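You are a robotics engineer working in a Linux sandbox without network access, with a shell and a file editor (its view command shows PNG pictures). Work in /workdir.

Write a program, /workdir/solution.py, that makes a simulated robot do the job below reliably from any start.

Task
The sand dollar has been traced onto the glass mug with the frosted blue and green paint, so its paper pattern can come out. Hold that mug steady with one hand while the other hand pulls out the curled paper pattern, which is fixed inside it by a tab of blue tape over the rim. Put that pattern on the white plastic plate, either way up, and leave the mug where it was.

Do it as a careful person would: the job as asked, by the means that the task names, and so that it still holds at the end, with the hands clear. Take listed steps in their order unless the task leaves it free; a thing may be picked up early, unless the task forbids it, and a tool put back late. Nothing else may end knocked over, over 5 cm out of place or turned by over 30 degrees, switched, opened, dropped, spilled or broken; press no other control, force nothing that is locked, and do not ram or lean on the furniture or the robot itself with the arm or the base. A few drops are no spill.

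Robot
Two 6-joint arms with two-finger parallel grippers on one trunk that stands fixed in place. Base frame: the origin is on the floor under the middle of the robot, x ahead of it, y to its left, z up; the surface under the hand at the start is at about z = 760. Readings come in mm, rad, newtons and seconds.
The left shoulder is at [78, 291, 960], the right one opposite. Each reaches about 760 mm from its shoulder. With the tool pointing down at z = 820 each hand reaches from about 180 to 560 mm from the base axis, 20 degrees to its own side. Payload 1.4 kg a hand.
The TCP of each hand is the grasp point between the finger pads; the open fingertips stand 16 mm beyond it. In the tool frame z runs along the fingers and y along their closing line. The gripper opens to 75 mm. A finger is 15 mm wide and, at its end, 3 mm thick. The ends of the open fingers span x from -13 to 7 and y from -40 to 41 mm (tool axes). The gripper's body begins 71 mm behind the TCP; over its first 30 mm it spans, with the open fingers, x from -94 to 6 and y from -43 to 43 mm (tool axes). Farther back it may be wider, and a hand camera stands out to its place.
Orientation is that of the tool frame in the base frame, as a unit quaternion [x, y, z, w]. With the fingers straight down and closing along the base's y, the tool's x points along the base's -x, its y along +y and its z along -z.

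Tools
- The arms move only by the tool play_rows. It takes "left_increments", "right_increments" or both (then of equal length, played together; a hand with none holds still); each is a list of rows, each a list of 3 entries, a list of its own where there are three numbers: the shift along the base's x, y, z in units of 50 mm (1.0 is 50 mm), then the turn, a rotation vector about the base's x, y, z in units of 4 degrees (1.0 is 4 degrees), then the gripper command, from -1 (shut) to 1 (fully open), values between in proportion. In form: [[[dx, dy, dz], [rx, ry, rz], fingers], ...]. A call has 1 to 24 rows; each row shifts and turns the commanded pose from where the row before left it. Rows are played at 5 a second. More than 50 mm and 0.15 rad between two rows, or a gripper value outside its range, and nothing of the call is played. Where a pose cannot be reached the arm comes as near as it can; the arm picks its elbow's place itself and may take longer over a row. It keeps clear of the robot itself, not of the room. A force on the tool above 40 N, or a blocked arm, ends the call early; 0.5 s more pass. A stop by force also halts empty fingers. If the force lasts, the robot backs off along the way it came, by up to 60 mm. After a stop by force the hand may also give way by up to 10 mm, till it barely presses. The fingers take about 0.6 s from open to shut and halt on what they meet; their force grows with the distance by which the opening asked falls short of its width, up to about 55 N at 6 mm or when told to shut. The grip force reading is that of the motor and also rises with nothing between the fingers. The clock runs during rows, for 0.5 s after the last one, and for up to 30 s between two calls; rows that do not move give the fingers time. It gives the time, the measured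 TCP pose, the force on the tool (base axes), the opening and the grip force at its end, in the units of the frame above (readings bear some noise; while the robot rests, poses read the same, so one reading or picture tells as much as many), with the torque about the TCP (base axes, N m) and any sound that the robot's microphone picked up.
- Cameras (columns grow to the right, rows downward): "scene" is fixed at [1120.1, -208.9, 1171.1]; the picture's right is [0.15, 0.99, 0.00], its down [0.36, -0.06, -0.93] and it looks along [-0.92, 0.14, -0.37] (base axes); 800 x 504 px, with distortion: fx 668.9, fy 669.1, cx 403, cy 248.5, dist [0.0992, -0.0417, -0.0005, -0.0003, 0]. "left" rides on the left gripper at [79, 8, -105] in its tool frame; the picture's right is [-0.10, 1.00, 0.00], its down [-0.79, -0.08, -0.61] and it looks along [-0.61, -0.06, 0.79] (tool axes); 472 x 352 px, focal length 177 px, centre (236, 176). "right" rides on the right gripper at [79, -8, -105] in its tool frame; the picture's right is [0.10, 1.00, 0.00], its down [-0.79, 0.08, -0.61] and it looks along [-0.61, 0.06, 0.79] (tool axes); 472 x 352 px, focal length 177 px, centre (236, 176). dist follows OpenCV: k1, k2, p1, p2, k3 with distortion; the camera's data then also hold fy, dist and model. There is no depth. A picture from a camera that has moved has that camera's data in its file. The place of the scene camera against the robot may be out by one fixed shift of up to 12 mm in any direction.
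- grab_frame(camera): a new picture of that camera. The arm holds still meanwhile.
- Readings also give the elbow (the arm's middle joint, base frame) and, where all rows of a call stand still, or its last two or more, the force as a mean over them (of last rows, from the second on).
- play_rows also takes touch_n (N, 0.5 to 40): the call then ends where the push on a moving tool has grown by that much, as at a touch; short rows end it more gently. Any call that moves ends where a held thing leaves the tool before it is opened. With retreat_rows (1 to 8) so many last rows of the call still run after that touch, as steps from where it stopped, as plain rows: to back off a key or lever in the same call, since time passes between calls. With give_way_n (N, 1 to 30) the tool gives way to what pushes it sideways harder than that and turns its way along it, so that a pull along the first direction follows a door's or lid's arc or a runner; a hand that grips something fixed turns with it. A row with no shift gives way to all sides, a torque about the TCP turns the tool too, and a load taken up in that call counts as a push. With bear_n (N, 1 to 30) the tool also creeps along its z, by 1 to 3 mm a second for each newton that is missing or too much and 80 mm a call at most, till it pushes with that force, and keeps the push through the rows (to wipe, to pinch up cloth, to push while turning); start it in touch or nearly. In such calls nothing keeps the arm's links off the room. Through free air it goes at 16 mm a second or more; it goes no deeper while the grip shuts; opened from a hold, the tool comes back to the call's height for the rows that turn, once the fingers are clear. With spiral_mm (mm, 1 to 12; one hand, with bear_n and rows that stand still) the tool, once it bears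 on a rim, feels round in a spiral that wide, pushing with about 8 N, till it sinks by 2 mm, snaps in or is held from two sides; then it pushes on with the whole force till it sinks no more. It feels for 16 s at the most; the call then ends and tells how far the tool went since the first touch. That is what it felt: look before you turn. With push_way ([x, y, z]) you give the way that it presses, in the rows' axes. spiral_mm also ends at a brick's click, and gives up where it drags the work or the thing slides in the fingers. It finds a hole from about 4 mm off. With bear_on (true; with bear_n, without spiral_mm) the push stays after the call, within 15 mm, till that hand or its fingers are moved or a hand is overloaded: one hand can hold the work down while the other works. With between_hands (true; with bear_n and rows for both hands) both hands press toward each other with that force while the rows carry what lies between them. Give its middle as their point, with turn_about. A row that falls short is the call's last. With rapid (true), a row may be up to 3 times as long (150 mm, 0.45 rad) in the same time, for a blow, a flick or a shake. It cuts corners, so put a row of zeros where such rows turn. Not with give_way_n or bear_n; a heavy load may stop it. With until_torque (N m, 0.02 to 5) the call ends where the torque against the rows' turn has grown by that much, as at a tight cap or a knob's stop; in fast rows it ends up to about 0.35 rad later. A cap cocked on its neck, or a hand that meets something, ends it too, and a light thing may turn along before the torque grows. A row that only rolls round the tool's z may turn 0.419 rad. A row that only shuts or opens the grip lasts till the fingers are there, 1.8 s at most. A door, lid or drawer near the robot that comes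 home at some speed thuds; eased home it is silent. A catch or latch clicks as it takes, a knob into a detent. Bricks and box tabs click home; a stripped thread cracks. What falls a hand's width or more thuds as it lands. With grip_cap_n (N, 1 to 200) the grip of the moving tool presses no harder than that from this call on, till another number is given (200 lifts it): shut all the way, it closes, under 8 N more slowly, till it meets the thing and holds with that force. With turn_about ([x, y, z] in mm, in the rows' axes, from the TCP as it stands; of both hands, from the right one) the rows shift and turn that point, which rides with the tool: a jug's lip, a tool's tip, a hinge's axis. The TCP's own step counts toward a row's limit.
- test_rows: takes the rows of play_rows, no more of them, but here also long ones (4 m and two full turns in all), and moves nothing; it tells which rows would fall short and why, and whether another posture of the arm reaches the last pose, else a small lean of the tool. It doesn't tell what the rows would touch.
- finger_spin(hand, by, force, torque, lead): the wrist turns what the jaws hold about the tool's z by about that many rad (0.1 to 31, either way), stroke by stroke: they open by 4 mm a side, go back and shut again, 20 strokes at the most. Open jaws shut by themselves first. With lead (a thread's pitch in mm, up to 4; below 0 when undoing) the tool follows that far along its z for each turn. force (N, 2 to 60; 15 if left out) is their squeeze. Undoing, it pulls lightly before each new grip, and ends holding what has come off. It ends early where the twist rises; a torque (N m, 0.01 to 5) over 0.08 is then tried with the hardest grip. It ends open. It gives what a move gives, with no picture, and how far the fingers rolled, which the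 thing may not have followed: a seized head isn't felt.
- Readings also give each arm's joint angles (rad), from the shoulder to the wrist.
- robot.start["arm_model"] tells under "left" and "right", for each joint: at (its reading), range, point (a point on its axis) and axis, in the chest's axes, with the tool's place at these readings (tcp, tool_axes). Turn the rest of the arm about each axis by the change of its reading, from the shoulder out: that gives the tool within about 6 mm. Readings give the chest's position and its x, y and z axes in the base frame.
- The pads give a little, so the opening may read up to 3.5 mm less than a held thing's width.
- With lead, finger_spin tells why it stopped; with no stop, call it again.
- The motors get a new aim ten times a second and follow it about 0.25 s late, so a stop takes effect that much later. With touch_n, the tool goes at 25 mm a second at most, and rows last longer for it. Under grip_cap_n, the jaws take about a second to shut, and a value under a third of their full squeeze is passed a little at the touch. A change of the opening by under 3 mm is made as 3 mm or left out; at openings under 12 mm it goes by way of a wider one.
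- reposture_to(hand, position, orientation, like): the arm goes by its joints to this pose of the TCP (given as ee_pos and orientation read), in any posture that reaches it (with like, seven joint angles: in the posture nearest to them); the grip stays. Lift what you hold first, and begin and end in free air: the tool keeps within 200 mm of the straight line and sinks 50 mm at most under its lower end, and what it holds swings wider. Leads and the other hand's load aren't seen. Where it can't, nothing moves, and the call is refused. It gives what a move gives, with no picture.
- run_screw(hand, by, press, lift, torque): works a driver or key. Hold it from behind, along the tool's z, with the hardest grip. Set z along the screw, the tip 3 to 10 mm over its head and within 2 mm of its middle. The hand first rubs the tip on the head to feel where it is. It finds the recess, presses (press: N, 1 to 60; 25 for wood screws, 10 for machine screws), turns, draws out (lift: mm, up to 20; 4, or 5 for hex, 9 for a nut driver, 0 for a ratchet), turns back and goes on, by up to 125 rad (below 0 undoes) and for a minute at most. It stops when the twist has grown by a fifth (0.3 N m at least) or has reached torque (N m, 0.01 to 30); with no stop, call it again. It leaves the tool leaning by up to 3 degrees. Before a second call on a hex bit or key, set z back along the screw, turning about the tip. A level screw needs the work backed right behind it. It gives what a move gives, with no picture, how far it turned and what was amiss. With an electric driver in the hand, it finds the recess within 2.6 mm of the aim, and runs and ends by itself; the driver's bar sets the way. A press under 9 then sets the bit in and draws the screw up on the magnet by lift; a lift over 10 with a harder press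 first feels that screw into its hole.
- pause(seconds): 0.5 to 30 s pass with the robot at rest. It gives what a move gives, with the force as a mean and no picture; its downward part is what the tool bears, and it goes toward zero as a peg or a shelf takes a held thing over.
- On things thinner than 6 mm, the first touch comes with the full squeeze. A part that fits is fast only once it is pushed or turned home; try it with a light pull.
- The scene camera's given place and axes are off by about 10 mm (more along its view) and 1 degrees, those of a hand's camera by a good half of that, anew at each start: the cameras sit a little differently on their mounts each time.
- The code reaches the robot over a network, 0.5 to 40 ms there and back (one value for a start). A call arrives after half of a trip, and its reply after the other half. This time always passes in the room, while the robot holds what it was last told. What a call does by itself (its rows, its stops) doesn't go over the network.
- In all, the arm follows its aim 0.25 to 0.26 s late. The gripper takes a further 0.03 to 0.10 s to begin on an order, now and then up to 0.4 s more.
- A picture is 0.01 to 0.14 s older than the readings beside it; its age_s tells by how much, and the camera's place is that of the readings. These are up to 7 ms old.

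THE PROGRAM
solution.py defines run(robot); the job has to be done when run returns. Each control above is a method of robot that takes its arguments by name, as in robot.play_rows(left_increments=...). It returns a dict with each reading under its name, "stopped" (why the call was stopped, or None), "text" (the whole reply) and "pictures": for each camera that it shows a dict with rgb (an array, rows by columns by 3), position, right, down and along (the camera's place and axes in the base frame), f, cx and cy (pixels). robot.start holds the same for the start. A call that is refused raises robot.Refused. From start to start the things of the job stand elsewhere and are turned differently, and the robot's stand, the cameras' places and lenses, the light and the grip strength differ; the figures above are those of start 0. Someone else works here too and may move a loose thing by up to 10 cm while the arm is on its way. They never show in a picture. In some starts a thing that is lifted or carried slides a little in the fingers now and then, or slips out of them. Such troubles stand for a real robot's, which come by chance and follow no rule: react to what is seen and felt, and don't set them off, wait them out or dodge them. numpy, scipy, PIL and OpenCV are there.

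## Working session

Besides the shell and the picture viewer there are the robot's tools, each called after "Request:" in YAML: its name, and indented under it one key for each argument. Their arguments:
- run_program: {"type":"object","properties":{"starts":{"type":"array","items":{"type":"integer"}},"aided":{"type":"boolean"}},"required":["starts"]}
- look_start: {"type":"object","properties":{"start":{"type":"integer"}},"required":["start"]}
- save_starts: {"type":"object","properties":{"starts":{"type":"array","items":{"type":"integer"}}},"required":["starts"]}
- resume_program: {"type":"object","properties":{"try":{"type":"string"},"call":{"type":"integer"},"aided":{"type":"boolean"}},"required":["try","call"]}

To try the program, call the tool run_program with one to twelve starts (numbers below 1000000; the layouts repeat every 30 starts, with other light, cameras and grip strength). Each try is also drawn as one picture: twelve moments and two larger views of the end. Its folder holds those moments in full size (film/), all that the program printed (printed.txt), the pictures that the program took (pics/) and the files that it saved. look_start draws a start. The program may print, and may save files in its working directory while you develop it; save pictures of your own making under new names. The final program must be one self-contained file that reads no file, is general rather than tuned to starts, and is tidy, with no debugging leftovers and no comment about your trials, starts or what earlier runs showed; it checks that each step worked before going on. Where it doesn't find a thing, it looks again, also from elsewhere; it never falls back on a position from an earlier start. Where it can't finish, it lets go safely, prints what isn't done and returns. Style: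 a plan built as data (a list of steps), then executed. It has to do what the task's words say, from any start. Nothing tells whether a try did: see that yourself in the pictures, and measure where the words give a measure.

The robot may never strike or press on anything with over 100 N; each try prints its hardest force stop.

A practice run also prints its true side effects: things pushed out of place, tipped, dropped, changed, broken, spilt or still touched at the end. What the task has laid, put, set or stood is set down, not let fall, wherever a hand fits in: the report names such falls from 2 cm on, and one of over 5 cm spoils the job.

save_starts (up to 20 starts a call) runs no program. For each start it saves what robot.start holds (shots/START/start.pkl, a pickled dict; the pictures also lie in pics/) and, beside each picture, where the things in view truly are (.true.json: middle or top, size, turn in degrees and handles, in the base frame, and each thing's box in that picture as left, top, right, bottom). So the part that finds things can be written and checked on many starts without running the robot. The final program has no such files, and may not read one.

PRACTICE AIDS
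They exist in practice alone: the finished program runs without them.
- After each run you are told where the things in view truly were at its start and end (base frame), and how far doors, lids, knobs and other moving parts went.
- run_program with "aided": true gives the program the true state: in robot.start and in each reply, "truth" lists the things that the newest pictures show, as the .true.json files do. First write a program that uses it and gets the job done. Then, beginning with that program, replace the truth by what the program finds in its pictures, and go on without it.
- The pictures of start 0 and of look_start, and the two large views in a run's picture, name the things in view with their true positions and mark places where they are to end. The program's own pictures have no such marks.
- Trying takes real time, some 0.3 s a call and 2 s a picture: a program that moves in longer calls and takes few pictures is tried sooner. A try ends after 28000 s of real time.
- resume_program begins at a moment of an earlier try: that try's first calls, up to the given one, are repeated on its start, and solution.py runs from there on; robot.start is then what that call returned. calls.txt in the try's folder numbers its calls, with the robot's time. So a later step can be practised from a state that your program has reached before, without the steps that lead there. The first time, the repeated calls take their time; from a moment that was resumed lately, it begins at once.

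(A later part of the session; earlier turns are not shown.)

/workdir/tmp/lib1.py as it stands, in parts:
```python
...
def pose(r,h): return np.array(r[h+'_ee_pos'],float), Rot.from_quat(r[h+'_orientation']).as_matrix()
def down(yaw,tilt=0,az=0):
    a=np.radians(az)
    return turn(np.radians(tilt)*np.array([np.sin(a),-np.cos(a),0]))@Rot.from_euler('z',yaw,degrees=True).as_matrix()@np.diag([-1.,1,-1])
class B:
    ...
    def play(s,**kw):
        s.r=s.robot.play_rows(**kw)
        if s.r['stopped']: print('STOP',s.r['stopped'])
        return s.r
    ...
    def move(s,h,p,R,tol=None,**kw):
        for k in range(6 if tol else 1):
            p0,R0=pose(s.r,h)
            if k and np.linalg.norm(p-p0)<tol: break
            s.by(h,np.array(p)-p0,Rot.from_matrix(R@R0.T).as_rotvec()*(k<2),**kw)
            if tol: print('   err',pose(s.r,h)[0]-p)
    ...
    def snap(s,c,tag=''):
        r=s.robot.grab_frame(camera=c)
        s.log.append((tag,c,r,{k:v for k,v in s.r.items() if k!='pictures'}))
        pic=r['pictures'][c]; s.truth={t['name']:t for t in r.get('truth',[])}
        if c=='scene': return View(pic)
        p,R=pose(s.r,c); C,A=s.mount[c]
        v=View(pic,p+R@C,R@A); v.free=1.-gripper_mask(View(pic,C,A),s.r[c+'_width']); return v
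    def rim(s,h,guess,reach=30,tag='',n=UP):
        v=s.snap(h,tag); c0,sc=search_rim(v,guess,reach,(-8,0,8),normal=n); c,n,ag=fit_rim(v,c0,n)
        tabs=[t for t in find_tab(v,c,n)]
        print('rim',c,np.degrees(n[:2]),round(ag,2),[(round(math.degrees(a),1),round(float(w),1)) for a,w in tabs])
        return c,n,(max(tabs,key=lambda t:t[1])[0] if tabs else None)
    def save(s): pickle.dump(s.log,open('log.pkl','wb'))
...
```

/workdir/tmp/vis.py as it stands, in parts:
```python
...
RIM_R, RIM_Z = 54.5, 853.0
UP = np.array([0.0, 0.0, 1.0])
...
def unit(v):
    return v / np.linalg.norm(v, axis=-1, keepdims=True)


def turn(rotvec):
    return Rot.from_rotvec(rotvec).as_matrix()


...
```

View /workdir/tmp/z.png

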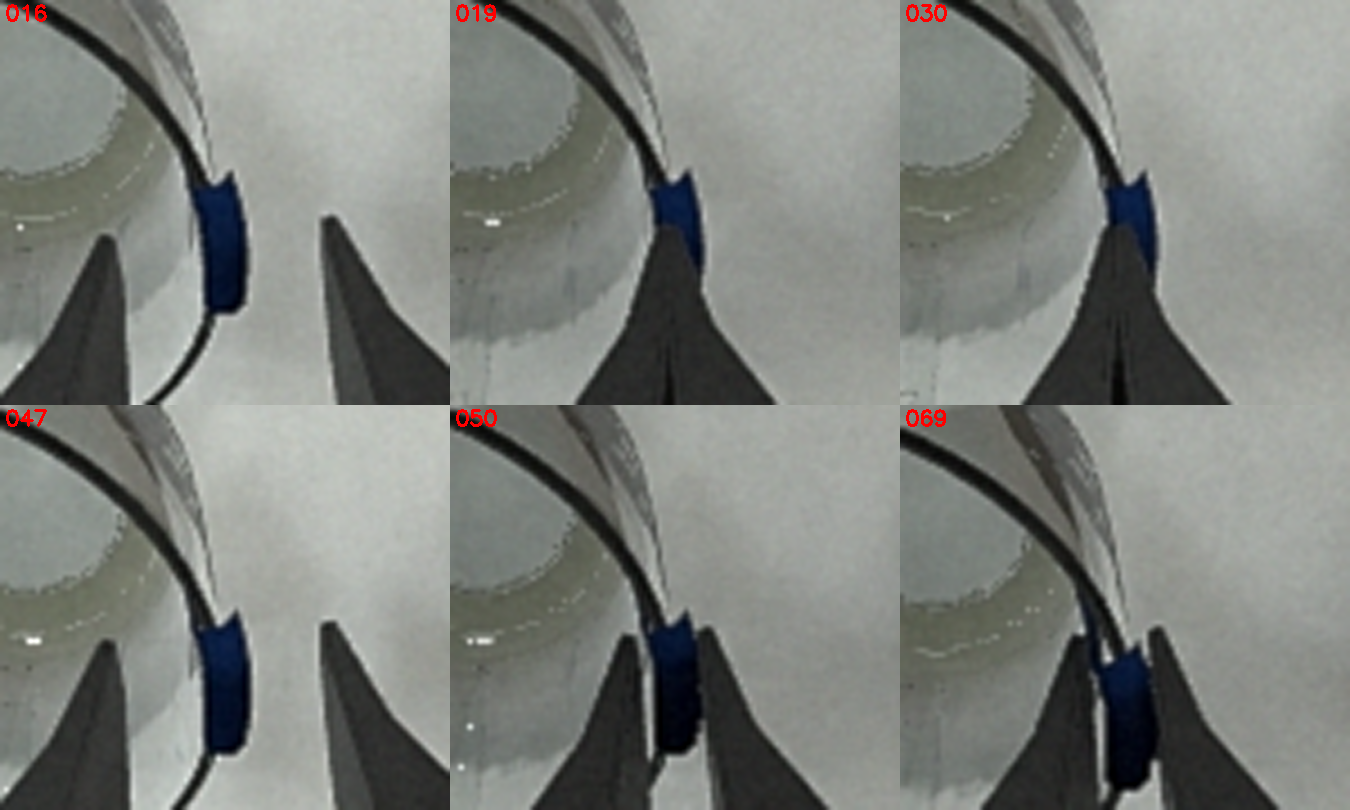

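```bash
cd /workdir; cat > tmp/plan.py <<'E'


# ---------------------------------------------------------------- the arms

SIDE = {'left': 1.0, 'right': -1.0}
OTHER = {'left': 'right', 'right': 'left'}
UPPER_ARM, FOREARM, FOREARM_SKEW = 264.0, math.hypot(245, 60), math.atan2(60, 245)
WRIST_LINK, TOOL_LENGTH, TOOL_OFFSET = 74.0, 166.3, 44.0
JOINT_LOW = np.array([-1.9, -0.9, 0.45, -1.45, -1.40, -1.97])
JOINT_HIGH = np.array([1.9, 1.9, 2.75, 1.44, 1.40, 1.97])
HAND_BALLS = np.array(
    [[x, s * y, z, r] for s in (-1, 1) for x, y, z, r in (
        (0, 14, 9, 8), (-7, 15, -10, 13), (-6, 21, -36, 15), (-30, 19, -34, 15),
        (-10, 27, -66, 20), (-44, 27, -66, 20), (-78, 27, -66, 20))]
    + [[-44, 0, z, 33] for z in (-100, -135, -170)]
    + [[-84, 0, -95, 20], [0, 0, -72, 14], [10, 0, -117, 11], [45, 0, -117, 11], [88, 0, -115, 23]], float)


def dot(a, b):
    return (a * b).sum(-1)


def shoulder_axis(hand):
    return np.array([60.0, 300.0 * SIDE[hand], 960.0])


def joints_for(hand, p, R):
    """Joint angles (base yaw, shoulder, elbow, wrist pitch, wrist yaw, roll) for one tool pose or many."""
    wrist = p - TOOL_OFFSET * R[..., 0] - TOOL_LENGTH * R[..., 2] - shoulder_axis(hand)
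    yaw = np.arctan2(wrist[..., 1], wrist[..., 0])
    out = np.stack([np.cos(yaw), np.sin(yaw), 0 * yaw], -1)
    z = R[..., 2]
    pitch = np.arctan2(dot(z, out), z[..., 2]) % (2 * math.pi)
    swing = np.arcsin(np.clip(dot(z, np.cross(UP, out)), -1, 1))
    rest = np.cos(pitch)[..., None] * out - np.sin(pitch)[..., None] * UP
    roll = np.arctan2(dot(np.cross(rest, R[..., 0]), z), dot(rest, R[..., 0]))
    r = dot(wrist, out) - WRIST_LINK * np.sin(pitch) - 20
    h = wrist[..., 2] - WRIST_LINK * np.cos(pitch)
    bend = np.arccos(np.clip((r * r + h * h - UPPER_ARM ** 2 - FOREARM ** 2) / (2 * UPPER_ARM * FOREARM), -1, 1))
    shoulder = np.arctan2(r, h) - np.arctan2(FOREARM * np.sin(bend), UPPER_ARM + FOREARM * np.cos(bend))
    elbow = bend + FOREARM_SKEW
    return np.stack([yaw, shoulder, elbow, pitch - shoulder - elbow, swing, roll], -1)


def joint_room(q):
    """How far (rad) the nearest joint stays from the limit that the plans keep to."""
    return np.minimum(q - JOINT_LOW, JOINT_HIGH - q).min(-1)


def arm_at(hand, q):
    """The tool's place and axes, and the centres of balls that cover the arm, for rows of joint angles."""
    yaw, shoulder, elbow, wrist_pitch, swing, roll = (q[..., k, None] for k in range(6))
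    out = np.concatenate([np.cos(yaw), np.sin(yaw), 0 * yaw], -1)
    side = np.cross(UP, out)

    def pitched(angle):
        return np.sin(angle) * out + np.cos(angle) * UP

    pitch = shoulder + elbow + wrist_pitch
    at_shoulder = shoulder_axis(hand) + 20 * out
    at_elbow = at_shoulder + UPPER_ARM * pitched(shoulder)
    at_pitch = at_elbow + FOREARM * pitched(shoulder + elbow - FOREARM_SKEW)
    at_wrist = at_pitch + WRIST_LINK * pitched(pitch)
    rest = pitched(pitch + math.pi / 2)
    z = np.cos(swing) * pitched(pitch) + np.sin(swing) * side
    x = np.cos(roll) * rest + np.sin(roll) * np.cross(z, rest)
    R = np.stack([x, np.cross(z, x), z], -1)
    p = at_wrist + TOOL_OFFSET * x + TOOL_LENGTH * z
    heel = at_elbow + 60 * pitched(shoulder + elbow - math.pi / 2)
    links = [at_wrist - 55 * rest, at_wrist + 0.5 * (at_pitch - at_wrist), at_pitch, at_elbow, 0.5 * (at_shoulder + at_elbow)]
    links += [heel + t * (at_pitch - heel) for t in (0.2, 0.4, 0.6, 0.8)]
    hand_balls = p[..., None, :] + HAND_BALLS[:, :3] @ np.swapaxes(R, -1, -2)
    return p, R, np.concatenate([hand_balls, np.stack(links, -2)], -2)


BALL_RADII = np.r_[HAND_BALLS[:, 3], 42, 38, 48, 60, 40, 36, 36, 36, 36]


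def arm_gap(a, b):
    """The least gap between two arms' balls."""
    apart = np.sqrt(np.maximum(dot(a, a)[..., :, None] + dot(b, b)[..., None, :] - 2 * a @ np.swapaxes(b, -1, -2), 0))
    return (apart - BALL_RADII[:, None] - BALL_RADII).min((-1, -2))


def drum_gap(balls, radii, centre, radius, top):
    """The least gap between balls and an upright drum that stands on the table."""
    aside = np.linalg.norm(balls[..., :2] - centre[:2], axis=-1) - radius
    above = balls[..., 2] - top
    outside = np.hypot(np.maximum(aside, 0), np.maximum(above, 0)) + np.minimum(np.maximum(aside, above), 0)
    return (outside - radii).min(-1)


def trunk_gap(balls):
    """The least gap between the hand's and wrist's balls and the bench that carries the arms."""
    count = len(HAND_BALLS) + 3
    beyond = np.maximum(np.abs(balls[..., :count, :] - [30, 0, 750]) - [125, 390, 250], 0)
    return (np.linalg.norm(beyond, axis=-1) - BALL_RADII[:count]).min(-1)


# ---------------------------------------------------------------- choosing the grips

TABLE_Z = 760.0
HANDLE_FROM_TAB = math.radians(-96.5)
TAB_R, TAB_DEPTH, HOLD_DEPTH = 56.3, 7.0, 18.0
FINGER_EDGE = np.array([[6, 0, 16], [-5, 0, 15.5], [-12, 0, 8], [-21, 0, -3], [-34, 0, -18], [6, 0, -40]], float)


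def bearing(angle):
    return np.array([math.cos(angle), math.sin(angle), 0.0])


def rim_grip(angle, way, lean, radius, depth):
    """The tool's pose, from the rim's middle, whose jaws straddle the rim at a bearing, leaning along the rim."""
    y = way * bearing(angle)
    R = turn(-lean * y) @ np.c_[np.cross(y, -UP), y, -UP]
    edge = FINGER_EDGE @ R.T
    edge = np.concatenate([np.linspace(a, b, 20) for a, b in zip(edge, np.roll(edge, -1, 0))])
    height = 1 - depth - edge[:, 2].min()
    along = np.cross(UP, y)
    sunk = edge[edge[:, 2] + height <= 1] @ along
    return radius * bearing(angle) + height * UP - along * (sunk.min() + sunk.max()) / 2, R


def grip_options(hand, grips, centre, spin, rises):
    """For grips given from the rim's middle: whether each is within reach, its strain, and the arm's balls."""
    spun = turn(spin * UP)
    p = np.array([g['p'] for g in grips]) @ spun.T + centre
    R = spun @ np.array([g['R'] for g in grips])
    q = joints_for(hand, p[:, None] + np.array(rises)[:, None] * UP, R[:, None])
    balls = arm_at(hand, q)[2]
    room = joint_room(q).min(1)
    usable = (room > 0) & (trunk_gap(balls).min(1) > 15) & ((balls[..., 2] - BALL_RADII).min((1, 2)) > TABLE_Z + 25)
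    strain = np.array([g['strain'] for g in grips]) + np.maximum(0.1 - room, 0) * 8
    return usable, strain, balls


def lean_strain(lean, easy):
    return (max(lean - easy, 0) / 22) ** 2 + (min(lean, 0) / 15) ** 2


def mug_moves(mug, plate):
    """Ways (cost, shift, spin) to bring the mug within reach of both hands, leaving it alone first."""
    moves = [(0.0, np.zeros(3), 0.0)]
    inward = unit(np.array([370.0, 0.0, mug[2]]) - mug)
    shifts = [np.zeros(3)] + [d * turn(a * UP) @ inward for d in (35, 70, 110, 150, 200, 260) for a in (-0.6, 0, 0.6)]
    for shift in shifts:
        way = np.linspace(mug, mug + shift, 12)
        from_plate = np.linalg.norm(way[:, :2] - plate[:2], axis=1)
        if shift.any() and (way[-1, 0] < 340 or from_plate.min() < min(205, from_plate[0] - 1)):
            continue
        for spin in (0, -20, 20, -40, 40, -65, 65, -90, 90):
            if shift.any() or spin:
                moves.append((4 + np.linalg.norm(shift) / 45 + abs(spin) / 30, shift, math.radians(spin)))
    return sorted(moves, key=lambda move: move[0])


def choose_grips(mug, tab, plate):
    """Which hand holds and which pulls, where each grips, and how the mug has to be shifted for that, if at all."""
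    def described(angle, way, lean, radius, depth, easy):
        p, R = rim_grip(tab + math.radians(angle), way, math.radians(lean), radius, depth)
        return dict(angle=math.radians(angle), way=way, lean=math.radians(lean), p=p, R=R, strain=lean_strain(lean, easy))

    pinches = [described(0, way, lean, TAB_R, TAB_DEPTH, 12) for way in (-1, 1) for lean in range(-12, 55, 6)]
    holds = [described(angle, way, lean, RIM_R, HOLD_DEPTH, 22)
             for angle in range(95, 231, 15) for way in (-1, 1) for lean in range(-10, 63, 8)]
    at_rest = {hand: grip_options(hand, holds, mug, 0.0, (0, 55))[:2] for hand in SIDE}
    best = None
    for move_cost, shift, spin in mug_moves(mug, plate):
        if best and move_cost >= best['cost']:
            break
        for puller in SIDE:
            holder = OTHER[puller]
            far = np.linalg.norm((plate - shoulder_axis(puller))[:2])
            if far > 770:
                continue
            base_cost = move_cost + (puller == 'left') * 0.5 + max(far - 680, 0) / 40
            can_pinch, pinch_strain, pinch_balls = grip_options(puller, pinches, mug + shift, spin, (0, 45, 90))
            if not can_pinch.any():
                continue
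            can_hold, hold_strain, hold_balls = grip_options(holder, holds, mug + shift, spin, (0,))
            can_hold &= at_rest[holder][0]
            hold_strain = np.maximum(hold_strain, at_rest[holder][1])
            i, j = np.nonzero(can_pinch[:, None] & can_hold)
            if not len(i):
                continue
            gap = arm_gap(pinch_balls[i], hold_balls[j]).min(1)
            cost = base_cost + pinch_strain[i] + hold_strain[j] + (np.maximum(45 - gap, 0) / 15) ** 2 + 1e3 * (gap < 18)
            k = cost.argmin()
            if cost[k] < (best['cost'] if best else 1e3):
                best = dict(cost=cost[k], gap=gap[k], puller=puller, holder=holder, pinch=pinches[i[k]], hold=holds[j[k]],
                            shift=shift, spin=spin)
    return best
E
cat > tmp/truth.py <<'E'
import json,numpy as np
def layout(s):
    t={th['name']:th for th in json.load(open(f'/workdir/shots/{s%30}/pics/000_scene.true.json'))['things']}
    return from_truth(t)
def from_truth(t):
    m=t['painted glass mug']; yaw=np.radians(m['yaw'])
    return np.r_[np.array(m['centre'][:2])+20.5*np.array([np.cos(yaw),np.sin(yaw)]),853.],yaw-np.radians(83.5),np.r_[t['plastic plate']['centre'][:2],778.]
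E
cat tmp/vis.py tmp/plan.py > tmp/core.py; cat > tmp/j.py <<'E'
import sys,time; sys.path.insert(0,'tmp')
from core import *
from truth import *
np.set_printoptions(precision=2,suppress=True,linewidth=150)
q=np.array([.3,.5,1.2,1.0,.4,-.8]); p,R,b=arm_at('left',q); print(joints_for('left',p,R))
for s in range(30):
    mug,tab,plate=layout(s); t=time.time(); b=choose_grips(mug,tab,plate)
    if not b: print(s,None); continue
    d=lambda g:(round(math.degrees(g['angle'])),g['way'],round(math.degrees(g['lean'])))
    print(s,mug[:2].round(),round(math.degrees(tab)%360),b['puller'],'cost %.1f gap %.0f'%(b['cost'],b['gap']),'pinch',d(b['pinch']),'hold',d(b['hold']),b['shift'].round(),round(math.degrees(b['spin'])),'%.1fs'%(time.time()-t))
E
python3 tmp/j.py
```

```text
[ 0.3  0.5  1.2  1.   0.4 -0.8]
0 [454. 121.] 154 right cost 3.7 gap 34 pinch (0, 1, 48) hold (200, -1, -10) [0. 0. 0.] 0 0.3s
1 [492. 129.] 264 right cost 5.9 gap 23 pinch (0, -1, 54) hold (140, 1, 30) [0. 0. 0.] 0 0.4s
2 [573. -63.] 312 right cost 6.1 gap 20 pinch (0, -1, 36) hold (155, 1, 54) [0. 0. 0.] 0 0.2s
3 [431. 118.] 242 right cost 8.9 gap 31 pinch (0, 1, 48) hold (230, 1, -2) [0. 0. 0.] -40 3.5s
4 [448.  41.] 312 right cost 3.7 gap 30 pinch (0, -1, 42) hold (170, 1, -10) [0. 0. 0.] 0 0.1s
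5 [353. 212.] 130 left cost 4.0 gap 19 pinch (0, 1, 0) hold (185, -1, 38) [0. 0. 0.] 0 0.1s
6 [359.  52.] 308 right cost 3.4 gap 30 pinch (0, -1, 42) hold (170, 1, -10) [0. 0. 0.] 0 0.2s
7 [398. 259.] 68 left cost 5.0 gap 22 pinch (0, 1, 0) hold (125, 1, 54) [0. 0. 0.] 0 0.1s
8 [462.  57.] 162 right cost 4.7 gap 22 pinch (0, 1, 42) hold (200, 1, 38) [0. 0. 0.] 0 0.1s
9 [468. -10.] 131 right cost 5.8 gap 26 pinch (0, 1, 54) hold (230, 1, 38) [0. 0. 0.] 0 1.0s
10 [466. 281.] 324 left cost 7.0 gap 18 pinch (0, -1, 18) hold (185, 1, 62) [0. 0. 0.] 0 0.4s
11 [392.  84.] 26 left cost 4.4 gap 20 pinch (0, 1, 12) hold (200, 1, -10) [0. 0. 0.] 0 0.1s
12 None
13 [460.  87.] 213 left cost 7.1 gap 24 pinch (0, -1, 54) hold (125, -1, 38) [0. 0. 0.] 0 1.6s
14 [367.  24.] 230 right cost 3.1 gap 22 pinch (0, -1, -6) hold (200, 1, 38) [0. 0. 0.] 0 0.4s
15 [490. 122.] 178 right cost 3.6 gap 26 pinch (0, 1, 36) hold (185, -1, -10) [0. 0. 0.] 0 0.1s
16 [426.  84.] 131 left cost 3.8 gap 22 pinch (0, 1, -6) hold (170, -1, 38) [0. 0. 0.] 0 0.1s
17 [524. 271.] 202 right cost 11.0 gap 37 pinch (0, 1, 54) hold (185, -1, -10) [-63. -31.   0.] -20 0.5s
18 [408. -88.] 258 right cost 3.8 gap 18 pinch (0, -1, 0) hold (170, 1, 38) [0. 0. 0.] 0 0.1s
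19 [531. 117.] 63 left cost 6.2 gap 19 pinch (0, 1, 24) hold (200, -1, 54) [0. 0. 0.] 0 0.3s
20 [545. 384.] 166 right cost 14.7 gap 26 pinch (0, 1, 54) hold (230, 1, 38) [ -83. -182.    0.] 0 0.5s
21 [401.  59.] 63 left cost 4.6 gap 31 pinch (0, 1, 48) hold (170, -1, -10) [0. 0. 0.] 0 0.1s
22 [472. -29.] 206 right cost 3.8 gap 25 pinch (0, -1, -12) hold (200, 1, 46) [0. 0. 0.] 0 0.1s
23 [422.  -3.] 100 left cost 4.7 gap 19 pinch (0, 1, 12) hold (185, -1, 46) [0. 0. 0.] 0 0.1s
24 [365. 155.] 120 left cost 4.0 gap 19 pinch (0, 1, 0) hold (185, -1, 38) [0. 0. 0.] 0 0.1s
25 [525. 195.] 202 right cost 10.2 gap 30 pinch (0, 1, 54) hold (215, 1, 22) [-44. -55.   0.] 0 1.3s
26 [343.  -9.] 124 left cost 4.5 gap 22 pinch (0, 1, -6) hold (170, -1, 38) [0. 0. 0.] 0 0.4s
27 [493. 224.] 148 left cost 5.0 gap 23 pinch (0, 1, 0) hold (170, -1, 54) [0. 0. 0.] 0 0.1s
28 [427.  29.] 199 right cost 4.0 gap 23 pinch (0, -1, -12) hold (185, 1, 46) [0. 0. 0.] 0 0.1s
29 [432. 119.] 116 left cost 4.0 gap 19 pinch (0, 1, 0) hold (185, -1, 38) [0. 0. 0.] 0 0.1s
```

```bash
cd /workdir; cat tmp/core.py tmp/lib1.py > solution.py; cat >> solution.py <<'E'
def run(robot):
    b=B(robot)
    rng=np.random.default_rng(0)
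    out=[]; first=True
    for trial in range(8):
        b.move('right',np.array([330,-380,1000.]),down(0))
        while True:
            p=np.array([420,60,930.]); R=down(rng.uniform(-130,70))@turn([0,-np.radians(rng.uniform(-10,40)),0])
            if joint_room(joints_for('left',p,R))>0.05: break
        q0=joints_for('left',*pose(b.r,'left')); q1=joints_for('left',p,R)
        for t in (0.33,0.66,1):
            pp,RR,_=arm_at('left',q0+t*(q1-q0)); b.move('left',pp,RR)
        L=arm_at('left',joints_for('left',*pose(b.r,'left')))[2]
        p0,R0=pose(b.r,'right'); q0=joints_for('right',p0,R0); k=0
        while k<12:
            p=np.array([420,60,930.])+np.r_[rng.normal(0,50,2),rng.uniform(0,40)]; R=down(rng.uniform(-70,150))@turn([0,-np.radians(rng.uniform(-10,50)),0])
            q1=joints_for('right',p,R)
            if joint_room(q1)<0.02: continue
            qs=np.linspace(q0,q1,400); P,Rs,Bs=arm_at('right',qs); gap=arm_gap(Bs,L)
            if gap.min()>-15: continue
            i0=np.argmax(gap<60); i1=np.argmax(gap<-15)
            idx=np.r_[np.linspace(0,i0,7)[:-1],np.linspace(i0,i1,19)].astype(int)
            rows=[[list((P[j]-P[i])/50),list(np.degrees(Rot.from_matrix(Rs[j]@Rs[i].T).as_rotvec())/4),-0.2] for i,j in zip(idx,idx[1:])]
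            r=robot.test_rows(right_increments=rows); k+=1
            if first: print(r); first=False
            out.append((r['text'],gap[idx[1:]],qs[idx[1:]],joints_for('left',*pose(b.r,'left'))))
    pickle.dump(out,open('tests.pkl','wb'))
E
```

```text
(no output)
```

Request:
run_program:
  starts: [7]
  aided: true

```text
start 7: the program ran to its end; ended at 43 s after 128 calls; force stops 0; side effects: none; picture: runs/006_start7/film.png
truly, at the start (base frame, mm): painted glass mug middle [416.0, 249.0, 807.0], turned 151.0 degrees; taped pattern middle [404.0, 301.0, 822.0], turned 151.0 degrees; plastic plate middle [355.0, -153.0, 769.0], turned 24.0 degrees; masking tape roll middle [691.0, 359.0, 772.0], turned -65.0 degrees
truly, at the end (base frame, mm): painted glass mug middle [416.0, 249.0, 807.0], turned 151.0 degrees; taped pattern middle [404.0, 301.0, 822.0], turned 151.0 degrees; plastic plate middle [355.0, -153.0, 769.0], turned 24.0 degrees; stirring stick middle [570.0, -450.0, 761.0], turned -84.0 degrees; mixing cup middle [620.0, -335.0, 780.0], turned -90.0 degrees; upturned paint cap middle [745.0, 171.0, 768.0], turned -70.0 degrees; paper towel middle [762.0, 33.0, 761.0], its own corners [[631.0, 61.0, 761.0], [687.0, -78.0, 761.0], [893.0, 5.0, 761.0], [838.0, 143.0, 761.0]], 100% lying open; blue-stained cup middle [763.0, -77.0, 820.0], turned -90.0 degrees; masking tape roll middle [691.0, 359.0, 772.0], turned -65.0 degrees; primer cap middle [758.0, 321.0, 841.0], turned -6.0 degrees; primer bottle middle [758.0, 321.0, 803.0], turned -6.0 degrees
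left 0.975 [-2.6  3.   3.6]
right 1.0 [ 5.  -1.4 -8.8]
{'stopped': None, 'text': 'right hand would fall short: row 18, 19, 20, 21, 22, 23, 24 (row 18: the arm would meet the other arm; short by 8.0 mm and 0.017 rad; no clear posture reaches the last pose from here; it does with the tool turned by [0.175, -0.14, 0.14] rad about the base axes)', 'right hand would fall short': 'row 18, 19, 20, 21, 22, 23, 24 (row 18: the arm would meet the other arm; short by 8.0 mm and 0.017 rad; no clear posture reaches the last pose from here; it does with the tool turned by [0.175, -0.14, 0.14] rad about the base axes)', 'truth': [{'name': 'painted glass mug', 'centre': [416.0, 249.0, 807.0], 'size': [153.0, 112.0, 94.0], 'yaw': 151.0, 'tilt': 0, 'foot_top_z': [760.0, 854.0]}, {'name': 'taped pattern', 'centre': [404.0, 301.0, 822.0], 'size': [56.0, 41.0, 77.0], 'yaw': 151.0, 'tilt': 0, 'foot_top_z': [783.0, 860.0]}, {'name': 'plastic plate', 'centre': [355.0, -153.0, 769.0], 'size': [208.0, 208.0, 19.0], 'yaw': 24.0, 'tilt': 0, 'foot_top_z': [760.0, 779.0]}, {'name': 'stirring stick', 'centre': [570.0, -450.0, 761.0], 'size': [114.0, 9.0, 3.0], 'yaw': -84.0, 'tilt': 0, 'foot_top_z': [760.0, 763.0]}, {'name': 'mixing cup', 'centre': [620.0, -335.0, 780.0], 'size': [44.0, 44.0, 40.0], 'yaw': -90.0, 'tilt': 0, 'foot_top_z': [760.0, 800.0]}, {'name': 'upturned paint cap', 'centre': [745.0, 171.0, 768.0], 'size': [26.0, 26.0, 16.0], 'yaw': -70.0, 'tilt': 0, 'foot_top_z': [760.0, 776.0]}, {'name': 'paper towel', 'centre': [762.0, 33.0, 761.0], 'corners': [[893.0, 5.0, 761.0], [838.0, 143.0, 761.0], [631.0, 61.0, 761.0], [687.0, -78.0, 761.0]], 'top_z': 761.0, 'own_corners': [[631.0, 61.0, 761.0], [687.0, -78.0, 761.0], [893.0, 5.0, 761.0], [838.0, 143.0, 761.0]], 'lies_open': 1.0}, {'name':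 'blue-stained cup', 'centre': [763.0, -77.0, 820.0], 'size': [85.0, 85.0, 120.0], 'yaw': -90.0, 'tilt': 0, 'foot_top_z': [760.0, 881.0]}, {'name': 'masking tape roll', 'centre': [691.0, 359.0, 772.0], 'size': [93.0, 93.0, 24.0], 'yaw': -65.0, 'tilt': 0, 'foot_top_z': [760.0, 784.0]}, {'name': 'primer cap', 'centre': [758.0, 321.0, 841.0], 'size': [18.0, 18.0, 16.0], 'yaw': -6.0, 'tilt': 0, 'foot_top_z': [833.0, 849.0]}, {'name': 'primer bottle', 'centre': [758.0, 321.0, 803.0], 'size': [31.0, 31.0, 85.0], 'yaw': -6.0, 'tilt': 0, 'foot_top_z': [760.0, 845.0]}], 'pictures': {}}
```

```bash
cd /workdir; cat > tmp/k.py <<'E'
import sys,re,pickle; sys.path.insert(0,'tmp')
from core import *
np.set_printoptions(precision=0,suppress=True,linewidth=150)
out=pickle.load(open('runs/006_start7/tests.pkl','rb'))
names=[str(b[:3].astype(int).tolist()) for b in HAND_BALLS]+['J6','l5','J5','elbow','upper','f2','f4','f6','f8']
res=[]
for text,gap,qs,ql in out:
    m=re.search(r'\(row (\d+): ([^;]*)',text)
    if not m: res.append((-99,'none')); continue
    k=int(m.group(1))-1
    a=arm_at('right',qs[k])[2]; b=arm_at('left',ql)[2]
    D=np.linalg.norm(a[:,None]-b,axis=-1)-BALL_RADII[:,None]-BALL_RADII; i,j=np.unravel_index(D.argmin(),D.shape)
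    res.append((round(gap[k]),m.group(2)[-12:],names[i],names[j]))
for r in sorted(res)[::-1][:25]: print(r)
print([r[0] for r in sorted(res)])
E
python3 tmp/k.py
```

```text
(4, 'he other arm', '[-78, 27, -66]', 'J6')
(4, 'he other arm', 'J6', 'J6')
(4, 'he other arm', 'J6', 'J5')
(3, 'he other arm', '[-44, 0, -135]', 'J6')
(2, 'he other arm', '[-78, 27, -66]', 'J6')
(2, 'he other arm', '[-78, 27, -66]', 'J6')
(2, 'he other arm', '[-78, 27, -66]', 'J6')
(2, 'he other arm', '[-78, 27, -66]', 'J6')
(1, 'he other arm', 'J6', 'J6')
(1, 'he other arm', 'J6', 'J6')
(1, 'he other arm', 'J6', 'J6')
(0, 'he other arm', 'J6', 'J5')
(-1, 'he other arm', '[-44, 27, -66]', 'J6')
(-1, 'he other arm', 'J6', 'J6')
(-1, 'he other arm', 'J6', 'J5')
(-2, 'he other arm', '[-84, 0, -95]', 'J6')
(-2, 'he other arm', '[-84, 0, -95]', 'J6')
(-2, 'he other arm', 'J6', 'J6')
(-2, 'he other arm', 'J6', 'J6')
(-3, 'he other arm', 'J6', 'J6')
(-3, 'he other arm', 'J6', 'J6')
(-3, 'he other arm', 'J6', 'J6')
(-4, 'he other arm', 'J6', 'J6')
(-4, 'he other arm', 'J6', 'J6')
(-4, 'he other arm', 'J6', 'J6')
[-99, -99, -99, -99, -99, -99, -99, -99, -99, -99, -99, -99, -99, -99, -99, -99, -99, -99, -99, -99, -99, -99, -99, -99, -99, -99, -99, -99, -99, -99, -99, -99, -99, -99, -99, -16, -16, -16, -16, -14, -12, -12, -11, -11, -11, -11, -10, -10, -9, -9, -9, -8, -8, -7, -7, -7, -6, -6, -6, -6, -6, -5, -5, -5, -5, -5, -4, -4, -4, -4, -4, -4, -4, -4, -3, -3, -3, -2, -2, -2, -2, -1, -1, -1, 0, 1, 1, 1, 2, 2, 2, 2, 3, 4, 4, 4]
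```

```bash
cd /workdir; cat tmp/core.py tmp/lib1.py > solution.py; cat >> solution.py <<'E'
def run(robot):
    b=B(robot)
    def both(pl,Rl,pr,Rr):
        rows={}
        for h,p,R in (('left',pl,Rl),('right',pr,Rr)):
            qs=np.linspace(joints_for(h,*pose(b.r,h)),joints_for(h,np.array(p,float),R),13); P,Rs,_=arm_at(h,qs)
            rows[h+'_increments']=[[list((P[i+1]-P[i])/50),list(np.degrees(Rot.from_matrix(Rs[i+1]@Rs[i].T).as_rotvec())/4),1] for i in range(12)]
        b.play(**rows)
    both([420,240,1010],down(0,18,0),[420,-240,1010],down(0,18,0))
    b.snap('left','a'); b.snap('right','a')
    both([440,20,1000],down(-10,24,-25),[430,-400,1000],down(0,18,0))
    b.snap('left','b'); b.snap('right','b')
    b.save()
E
```

```text
(no output)
```

Request:
run_program:
  starts: [2,8,12,15,17,19,20,26]

```text
start 2: the program ran to its end; ended at 7 s after 6 calls; force stops 0; side effects: none; picture: runs/007_start2/film.png
truly, at the start (base frame, mm): painted glass mug middle [556.0, -75.0, 807.0], turned 36.0 degrees; taped pattern middle [608.0, -86.0, 822.0], turned 36.0 degrees; plastic plate middle [518.0, -360.0, 769.0], turned 22.0 degrees; blank glass mug middle [713.0, 631.0, 807.0], turned 70.0 degrees
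truly, at the end (base frame, mm): painted glass mug middle [556.0, -75.0, 807.0], turned 36.0 degrees; taped pattern middle [608.0, -86.0, 822.0], turned 36.0 degrees; plastic plate middle [518.0, -360.0, 769.0], turned 22.0 degrees; mixing cup middle [720.0, -435.0, 780.0], turned -90.0 degrees; stirring stick middle [670.0, -550.0, 761.0], turned -84.0 degrees
left 1.0 [ 0.4  4.9 -5.9]
right 1.0 [ 1.6  2.9 -3.5]

start 8: the program ran to its end; ended at 6 s after 6 calls; force stops 0; side effects: none; picture: runs/007_start8/film.png
truly, at the start (base frame, mm): painted glass mug middle [470.0, 76.0, 807.0], turned -114.0 degrees; taped pattern middle [419.0, 59.0, 822.0], turned -114.0 degrees; plastic plate middle [416.0, -342.0, 769.0], turned -9.0 degrees; mixing cup middle [670.0, -385.0, 780.0], turned -90.0 degrees; blank glass mug middle [663.0, 681.0, 807.0], turned 70.0 degrees; stirring stick middle [620.0, -500.0, 761.0], turned -84.0 degrees
truly, at the end (base frame, mm): painted glass mug middle [470.0, 76.0, 807.0], turned -114.0 degrees; taped pattern middle [419.0, 59.0, 822.0], turned -114.0 degrees; plastic plate middle [416.0, -342.0, 769.0], turned -9.0 degrees; stirring stick middle [620.0, -500.0, 761.0], turned -84.0 degrees; mixing cup middle [670.0, -385.0, 780.0], turned -90.0 degrees; soft-grip round brush middle [799.0, 2.0, 764.0], turned 22.0 degrees; upturned paint cap middle [795.0, 121.0, 768.0], turned -70.0 degrees; blue-stained cup middle [813.0, -127.0, 820.0], turned -90.0 degrees; soft-grip flat brush middle [800.0, 15.0, 765.0], turned 18.0 degrees
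left 0.975 [1.7 7.3 0.1]
right 1.0 [ 7.7 -2.4 -5.7]

start 12: the program ran to its end; ended at 6 s after 6 calls; force stops 0; side effects: none; picture: runs/007_start12/film.png
truly, at the start (base frame, mm): painted glass mug middle [533.0, -181.0, 807.0], turned -154.0 degrees; taped pattern middle [484.0, -161.0, 822.0], turned -154.0 degrees; plastic plate middle [461.0, -407.0, 769.0], turned 97.0 degrees
truly, at the end (base frame, mm): painted glass mug middle [533.0, -181.0, 807.0], turned -154.0 degrees; taped pattern middle [484.0, -161.0, 822.0], turned -154.0 degrees; plastic plate middle [461.0, -407.0, 769.0], turned 97.0 degrees; mixing cup middle [720.0, -435.0, 780.0], turned -90.0 degrees; stirring stick middle [670.0, -550.0, 761.0], turned -84.0 degrees
left 1.0 [-0.6  3.5  2.3]
right 0.975 [-5.1 -3.6  6. ]

start 15: the program ran to its end; ended at 7 s after 6 calls; force stops 0; side effects: none; picture: runs/007_start15/film.png
truly, at the start (base frame, mm): painted glass mug middle [493.0, 142.0, 807.0], turned -98.0 degrees; taped pattern middle [448.0, 112.0, 822.0], turned -98.0 degrees; plastic plate middle [520.0, -273.0, 769.0], turned 51.0 degrees; blank glass mug middle [713.0, 631.0, 807.0], turned 70.0 degrees
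truly, at the end (base frame, mm): painted glass mug middle [493.0, 142.0, 807.0], turned -98.0 degrees; taped pattern middle [448.0, 112.0, 822.0], turned -98.0 degrees; plastic plate middle [520.0, -273.0, 769.0], turned 51.0 degrees; mixing cup middle [720.0, -435.0, 780.0], turned -90.0 degrees; stirring stick middle [670.0, -550.0, 761.0], turned -84.0 degrees
left 1.0 [ 2.9 -4.3  0.8]
right 1.0 [-1.2 -2.9  9.2]

start 17: the program ran to its end; ended at 7 s after 6 calls; force stops 0; side effects: none; picture: runs/007_start17/film.png
truly, at the start (base frame, mm): painted glass mug middle [519.0, 291.0, 807.0], turned -75.0 degrees; taped pattern middle [489.0, 246.0, 822.0], turned -75.0 degrees; plastic plate middle [441.0, -18.0, 769.0], turned -160.0 degrees
truly, at the end (base frame, mm): painted glass mug middle [519.0, 291.0, 807.0], turned -75.0 degrees; taped pattern middle [489.0, 246.0, 822.0], turned -75.0 degrees; plastic plate middle [441.0, -18.0, 769.0], turned -160.0 degrees; stirring stick middle [620.0, -450.0, 761.0], turned -84.0 degrees; mixing cup middle [670.0, -335.0, 780.0], turned -90.0 degrees; blue-stained cup middle [813.0, -77.0, 820.0], turned -90.0 degrees; soft-grip round brush middle [799.0, 52.0, 764.0], turned 22.0 degrees; soft-grip flat brush middle [800.0, 65.0, 765.0], turned 18.0 degrees; paper towel middle [812.0, 33.0, 761.0], its own corners [[681.0, 61.0, 761.0], [737.0, -78.0, 761.0], [943.0, 5.0, 761.0], [888.0, 143.0, 761.0]], 100% lying open; upturned paint cap middle [795.0, 171.0, 768.0], turned -70.0 degrees
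left 1.0 [ 4.  -2.   0.4]
right 1.0 [ 5.3 -6.5  0.5]

start 19: the program ran to its end; ended at 7 s after 6 calls; force stops 0; side effects: none; picture: runs/007_start19/film.png
truly, at the start (base frame, mm): painted glass mug middle [548.0, 106.0, 807.0], turned 146.0 degrees; taped pattern middle [541.0, 159.0, 822.0], turned 146.0 degrees; plastic plate middle [481.0, -248.0, 769.0], turned 2.0 degrees
truly, at the end (base frame, mm): painted glass mug middle [548.0, 106.0, 807.0], turned 146.0 degrees; taped pattern middle [541.0, 159.0, 822.0], turned 146.0 degrees; plastic plate middle [481.0, -248.0, 769.0], turned 2.0 degrees; stirring stick middle [670.0, -500.0, 761.0], turned -84.0 degrees; mixing cup middle [720.0, -385.0, 780.0], turned -90.0 degrees
left 1.0 [-3.7  0.2  7.1]
right 1.0 [1.8 1.4 1.4]

start 20: the program ran to its end; ended at 7 s after 6 calls; force stops 0; side effects: none; picture: runs/007_start20/film.png
truly, at the start (base frame, mm): painted glass mug middle [552.0, 403.0, 807.0], turned -110.0 degrees; taped pattern middle [502.0, 383.0, 822.0], turned -110.0 degrees; plastic plate middle [506.0, -13.0, 769.0], turned 59.0 degrees
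truly, at the end (base frame, mm): painted glass mug middle [552.0, 403.0, 807.0], turned -110.0 degrees; taped pattern middle [502.0, 383.0, 822.0], turned -110.0 degrees; plastic plate middle [506.0, -13.0, 769.0], turned 59.0 degrees; stirring stick middle [670.0, -500.0, 761.0], turned -84.0 degrees; mixing cup middle [720.0, -385.0, 780.0], turned -90.0 degrees
left 0.975 [-0.3 -4.8  4.2]
right 1.0 [-0.2  3.6  0.3]

start 26: the program ran to its end; ended at 7 s after 6 calls; force stops 0; side effects: none; picture: runs/007_start26/film.png
truly, at the start (base frame, mm): painted glass mug middle [361.0, 1.0, 807.0], turned -152.0 degrees; taped pattern middle [311.0, 19.0, 822.0], turned -152.0 degrees; plastic plate middle [433.0, -314.0, 769.0], turned -163.0 degrees; blank glass mug middle [613.0, 631.0, 807.0], turned 70.0 degrees; mixing cup middle [620.0, -435.0, 780.0], turned -90.0 degrees; masking tape roll middle [691.0, 259.0, 772.0], turned -65.0 degrees; stirring stick middle [570.0, -550.0, 761.0], turned -84.0 degrees
truly, at the end (base frame, mm): painted glass mug middle [361.0, 1.0, 807.0], turned -152.0 degrees; taped pattern middle [311.0, 19.0, 822.0], turned -152.0 degrees; plastic plate middle [433.0, -314.0, 769.0], turned -163.0 degrees; mixing cup middle [620.0, -435.0, 780.0], turned -90.0 degrees; stirring stick middle [570.0, -550.0, 761.0], turned -84.0 degrees; upturned paint cap middle [745.0, 71.0, 768.0], turned -70.0 degrees; soft-grip round brush middle [749.0, -48.0, 764.0], turned 22.0 degrees; soft-grip flat brush middle [750.0, -35.0, 765.0], turned 18.0 degrees; primer cap middle [758.0, 221.0, 841.0], turned -6.0 degrees; paper towel middle [762.0, -67.0, 761.0], its own corners [[631.0, -39.0, 761.0],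 [687.0, -178.0, 761.0], [893.0, -95.0, 761.0], [838.0, 43.0, 761.0]], 100% lying open; masking tape roll middle [691.0, 259.0, 772.0], turned -65.0 degrees; blue-stained cup middle [763.0, -177.0, 820.0], turned -90.0 degrees; primer bottle middle [758.0, 221.0, 803.0], turned -6.0 degrees
left 0.975 [-2.8 -2.9  6.9]
right 1.0 [ 3.3  0.6 -1.7]
```

```bash
cd /workdir; cat > tmp/l.py <<'E'
import pickle,cv2,numpy as np
rows=[]
for s in (2,12,17,20):
    rows.append(np.hstack([r['pictures'][c]['rgb'] for tag,c,r,rd in pickle.load(open(f'runs/007_start{s}/log.pkl','rb'))][:3]))
cv2.imwrite('tmp/z.png',np.vstack(rows)[:,:,::-1])
E
python3 tmp/l.py
```

```text
(no output)
```

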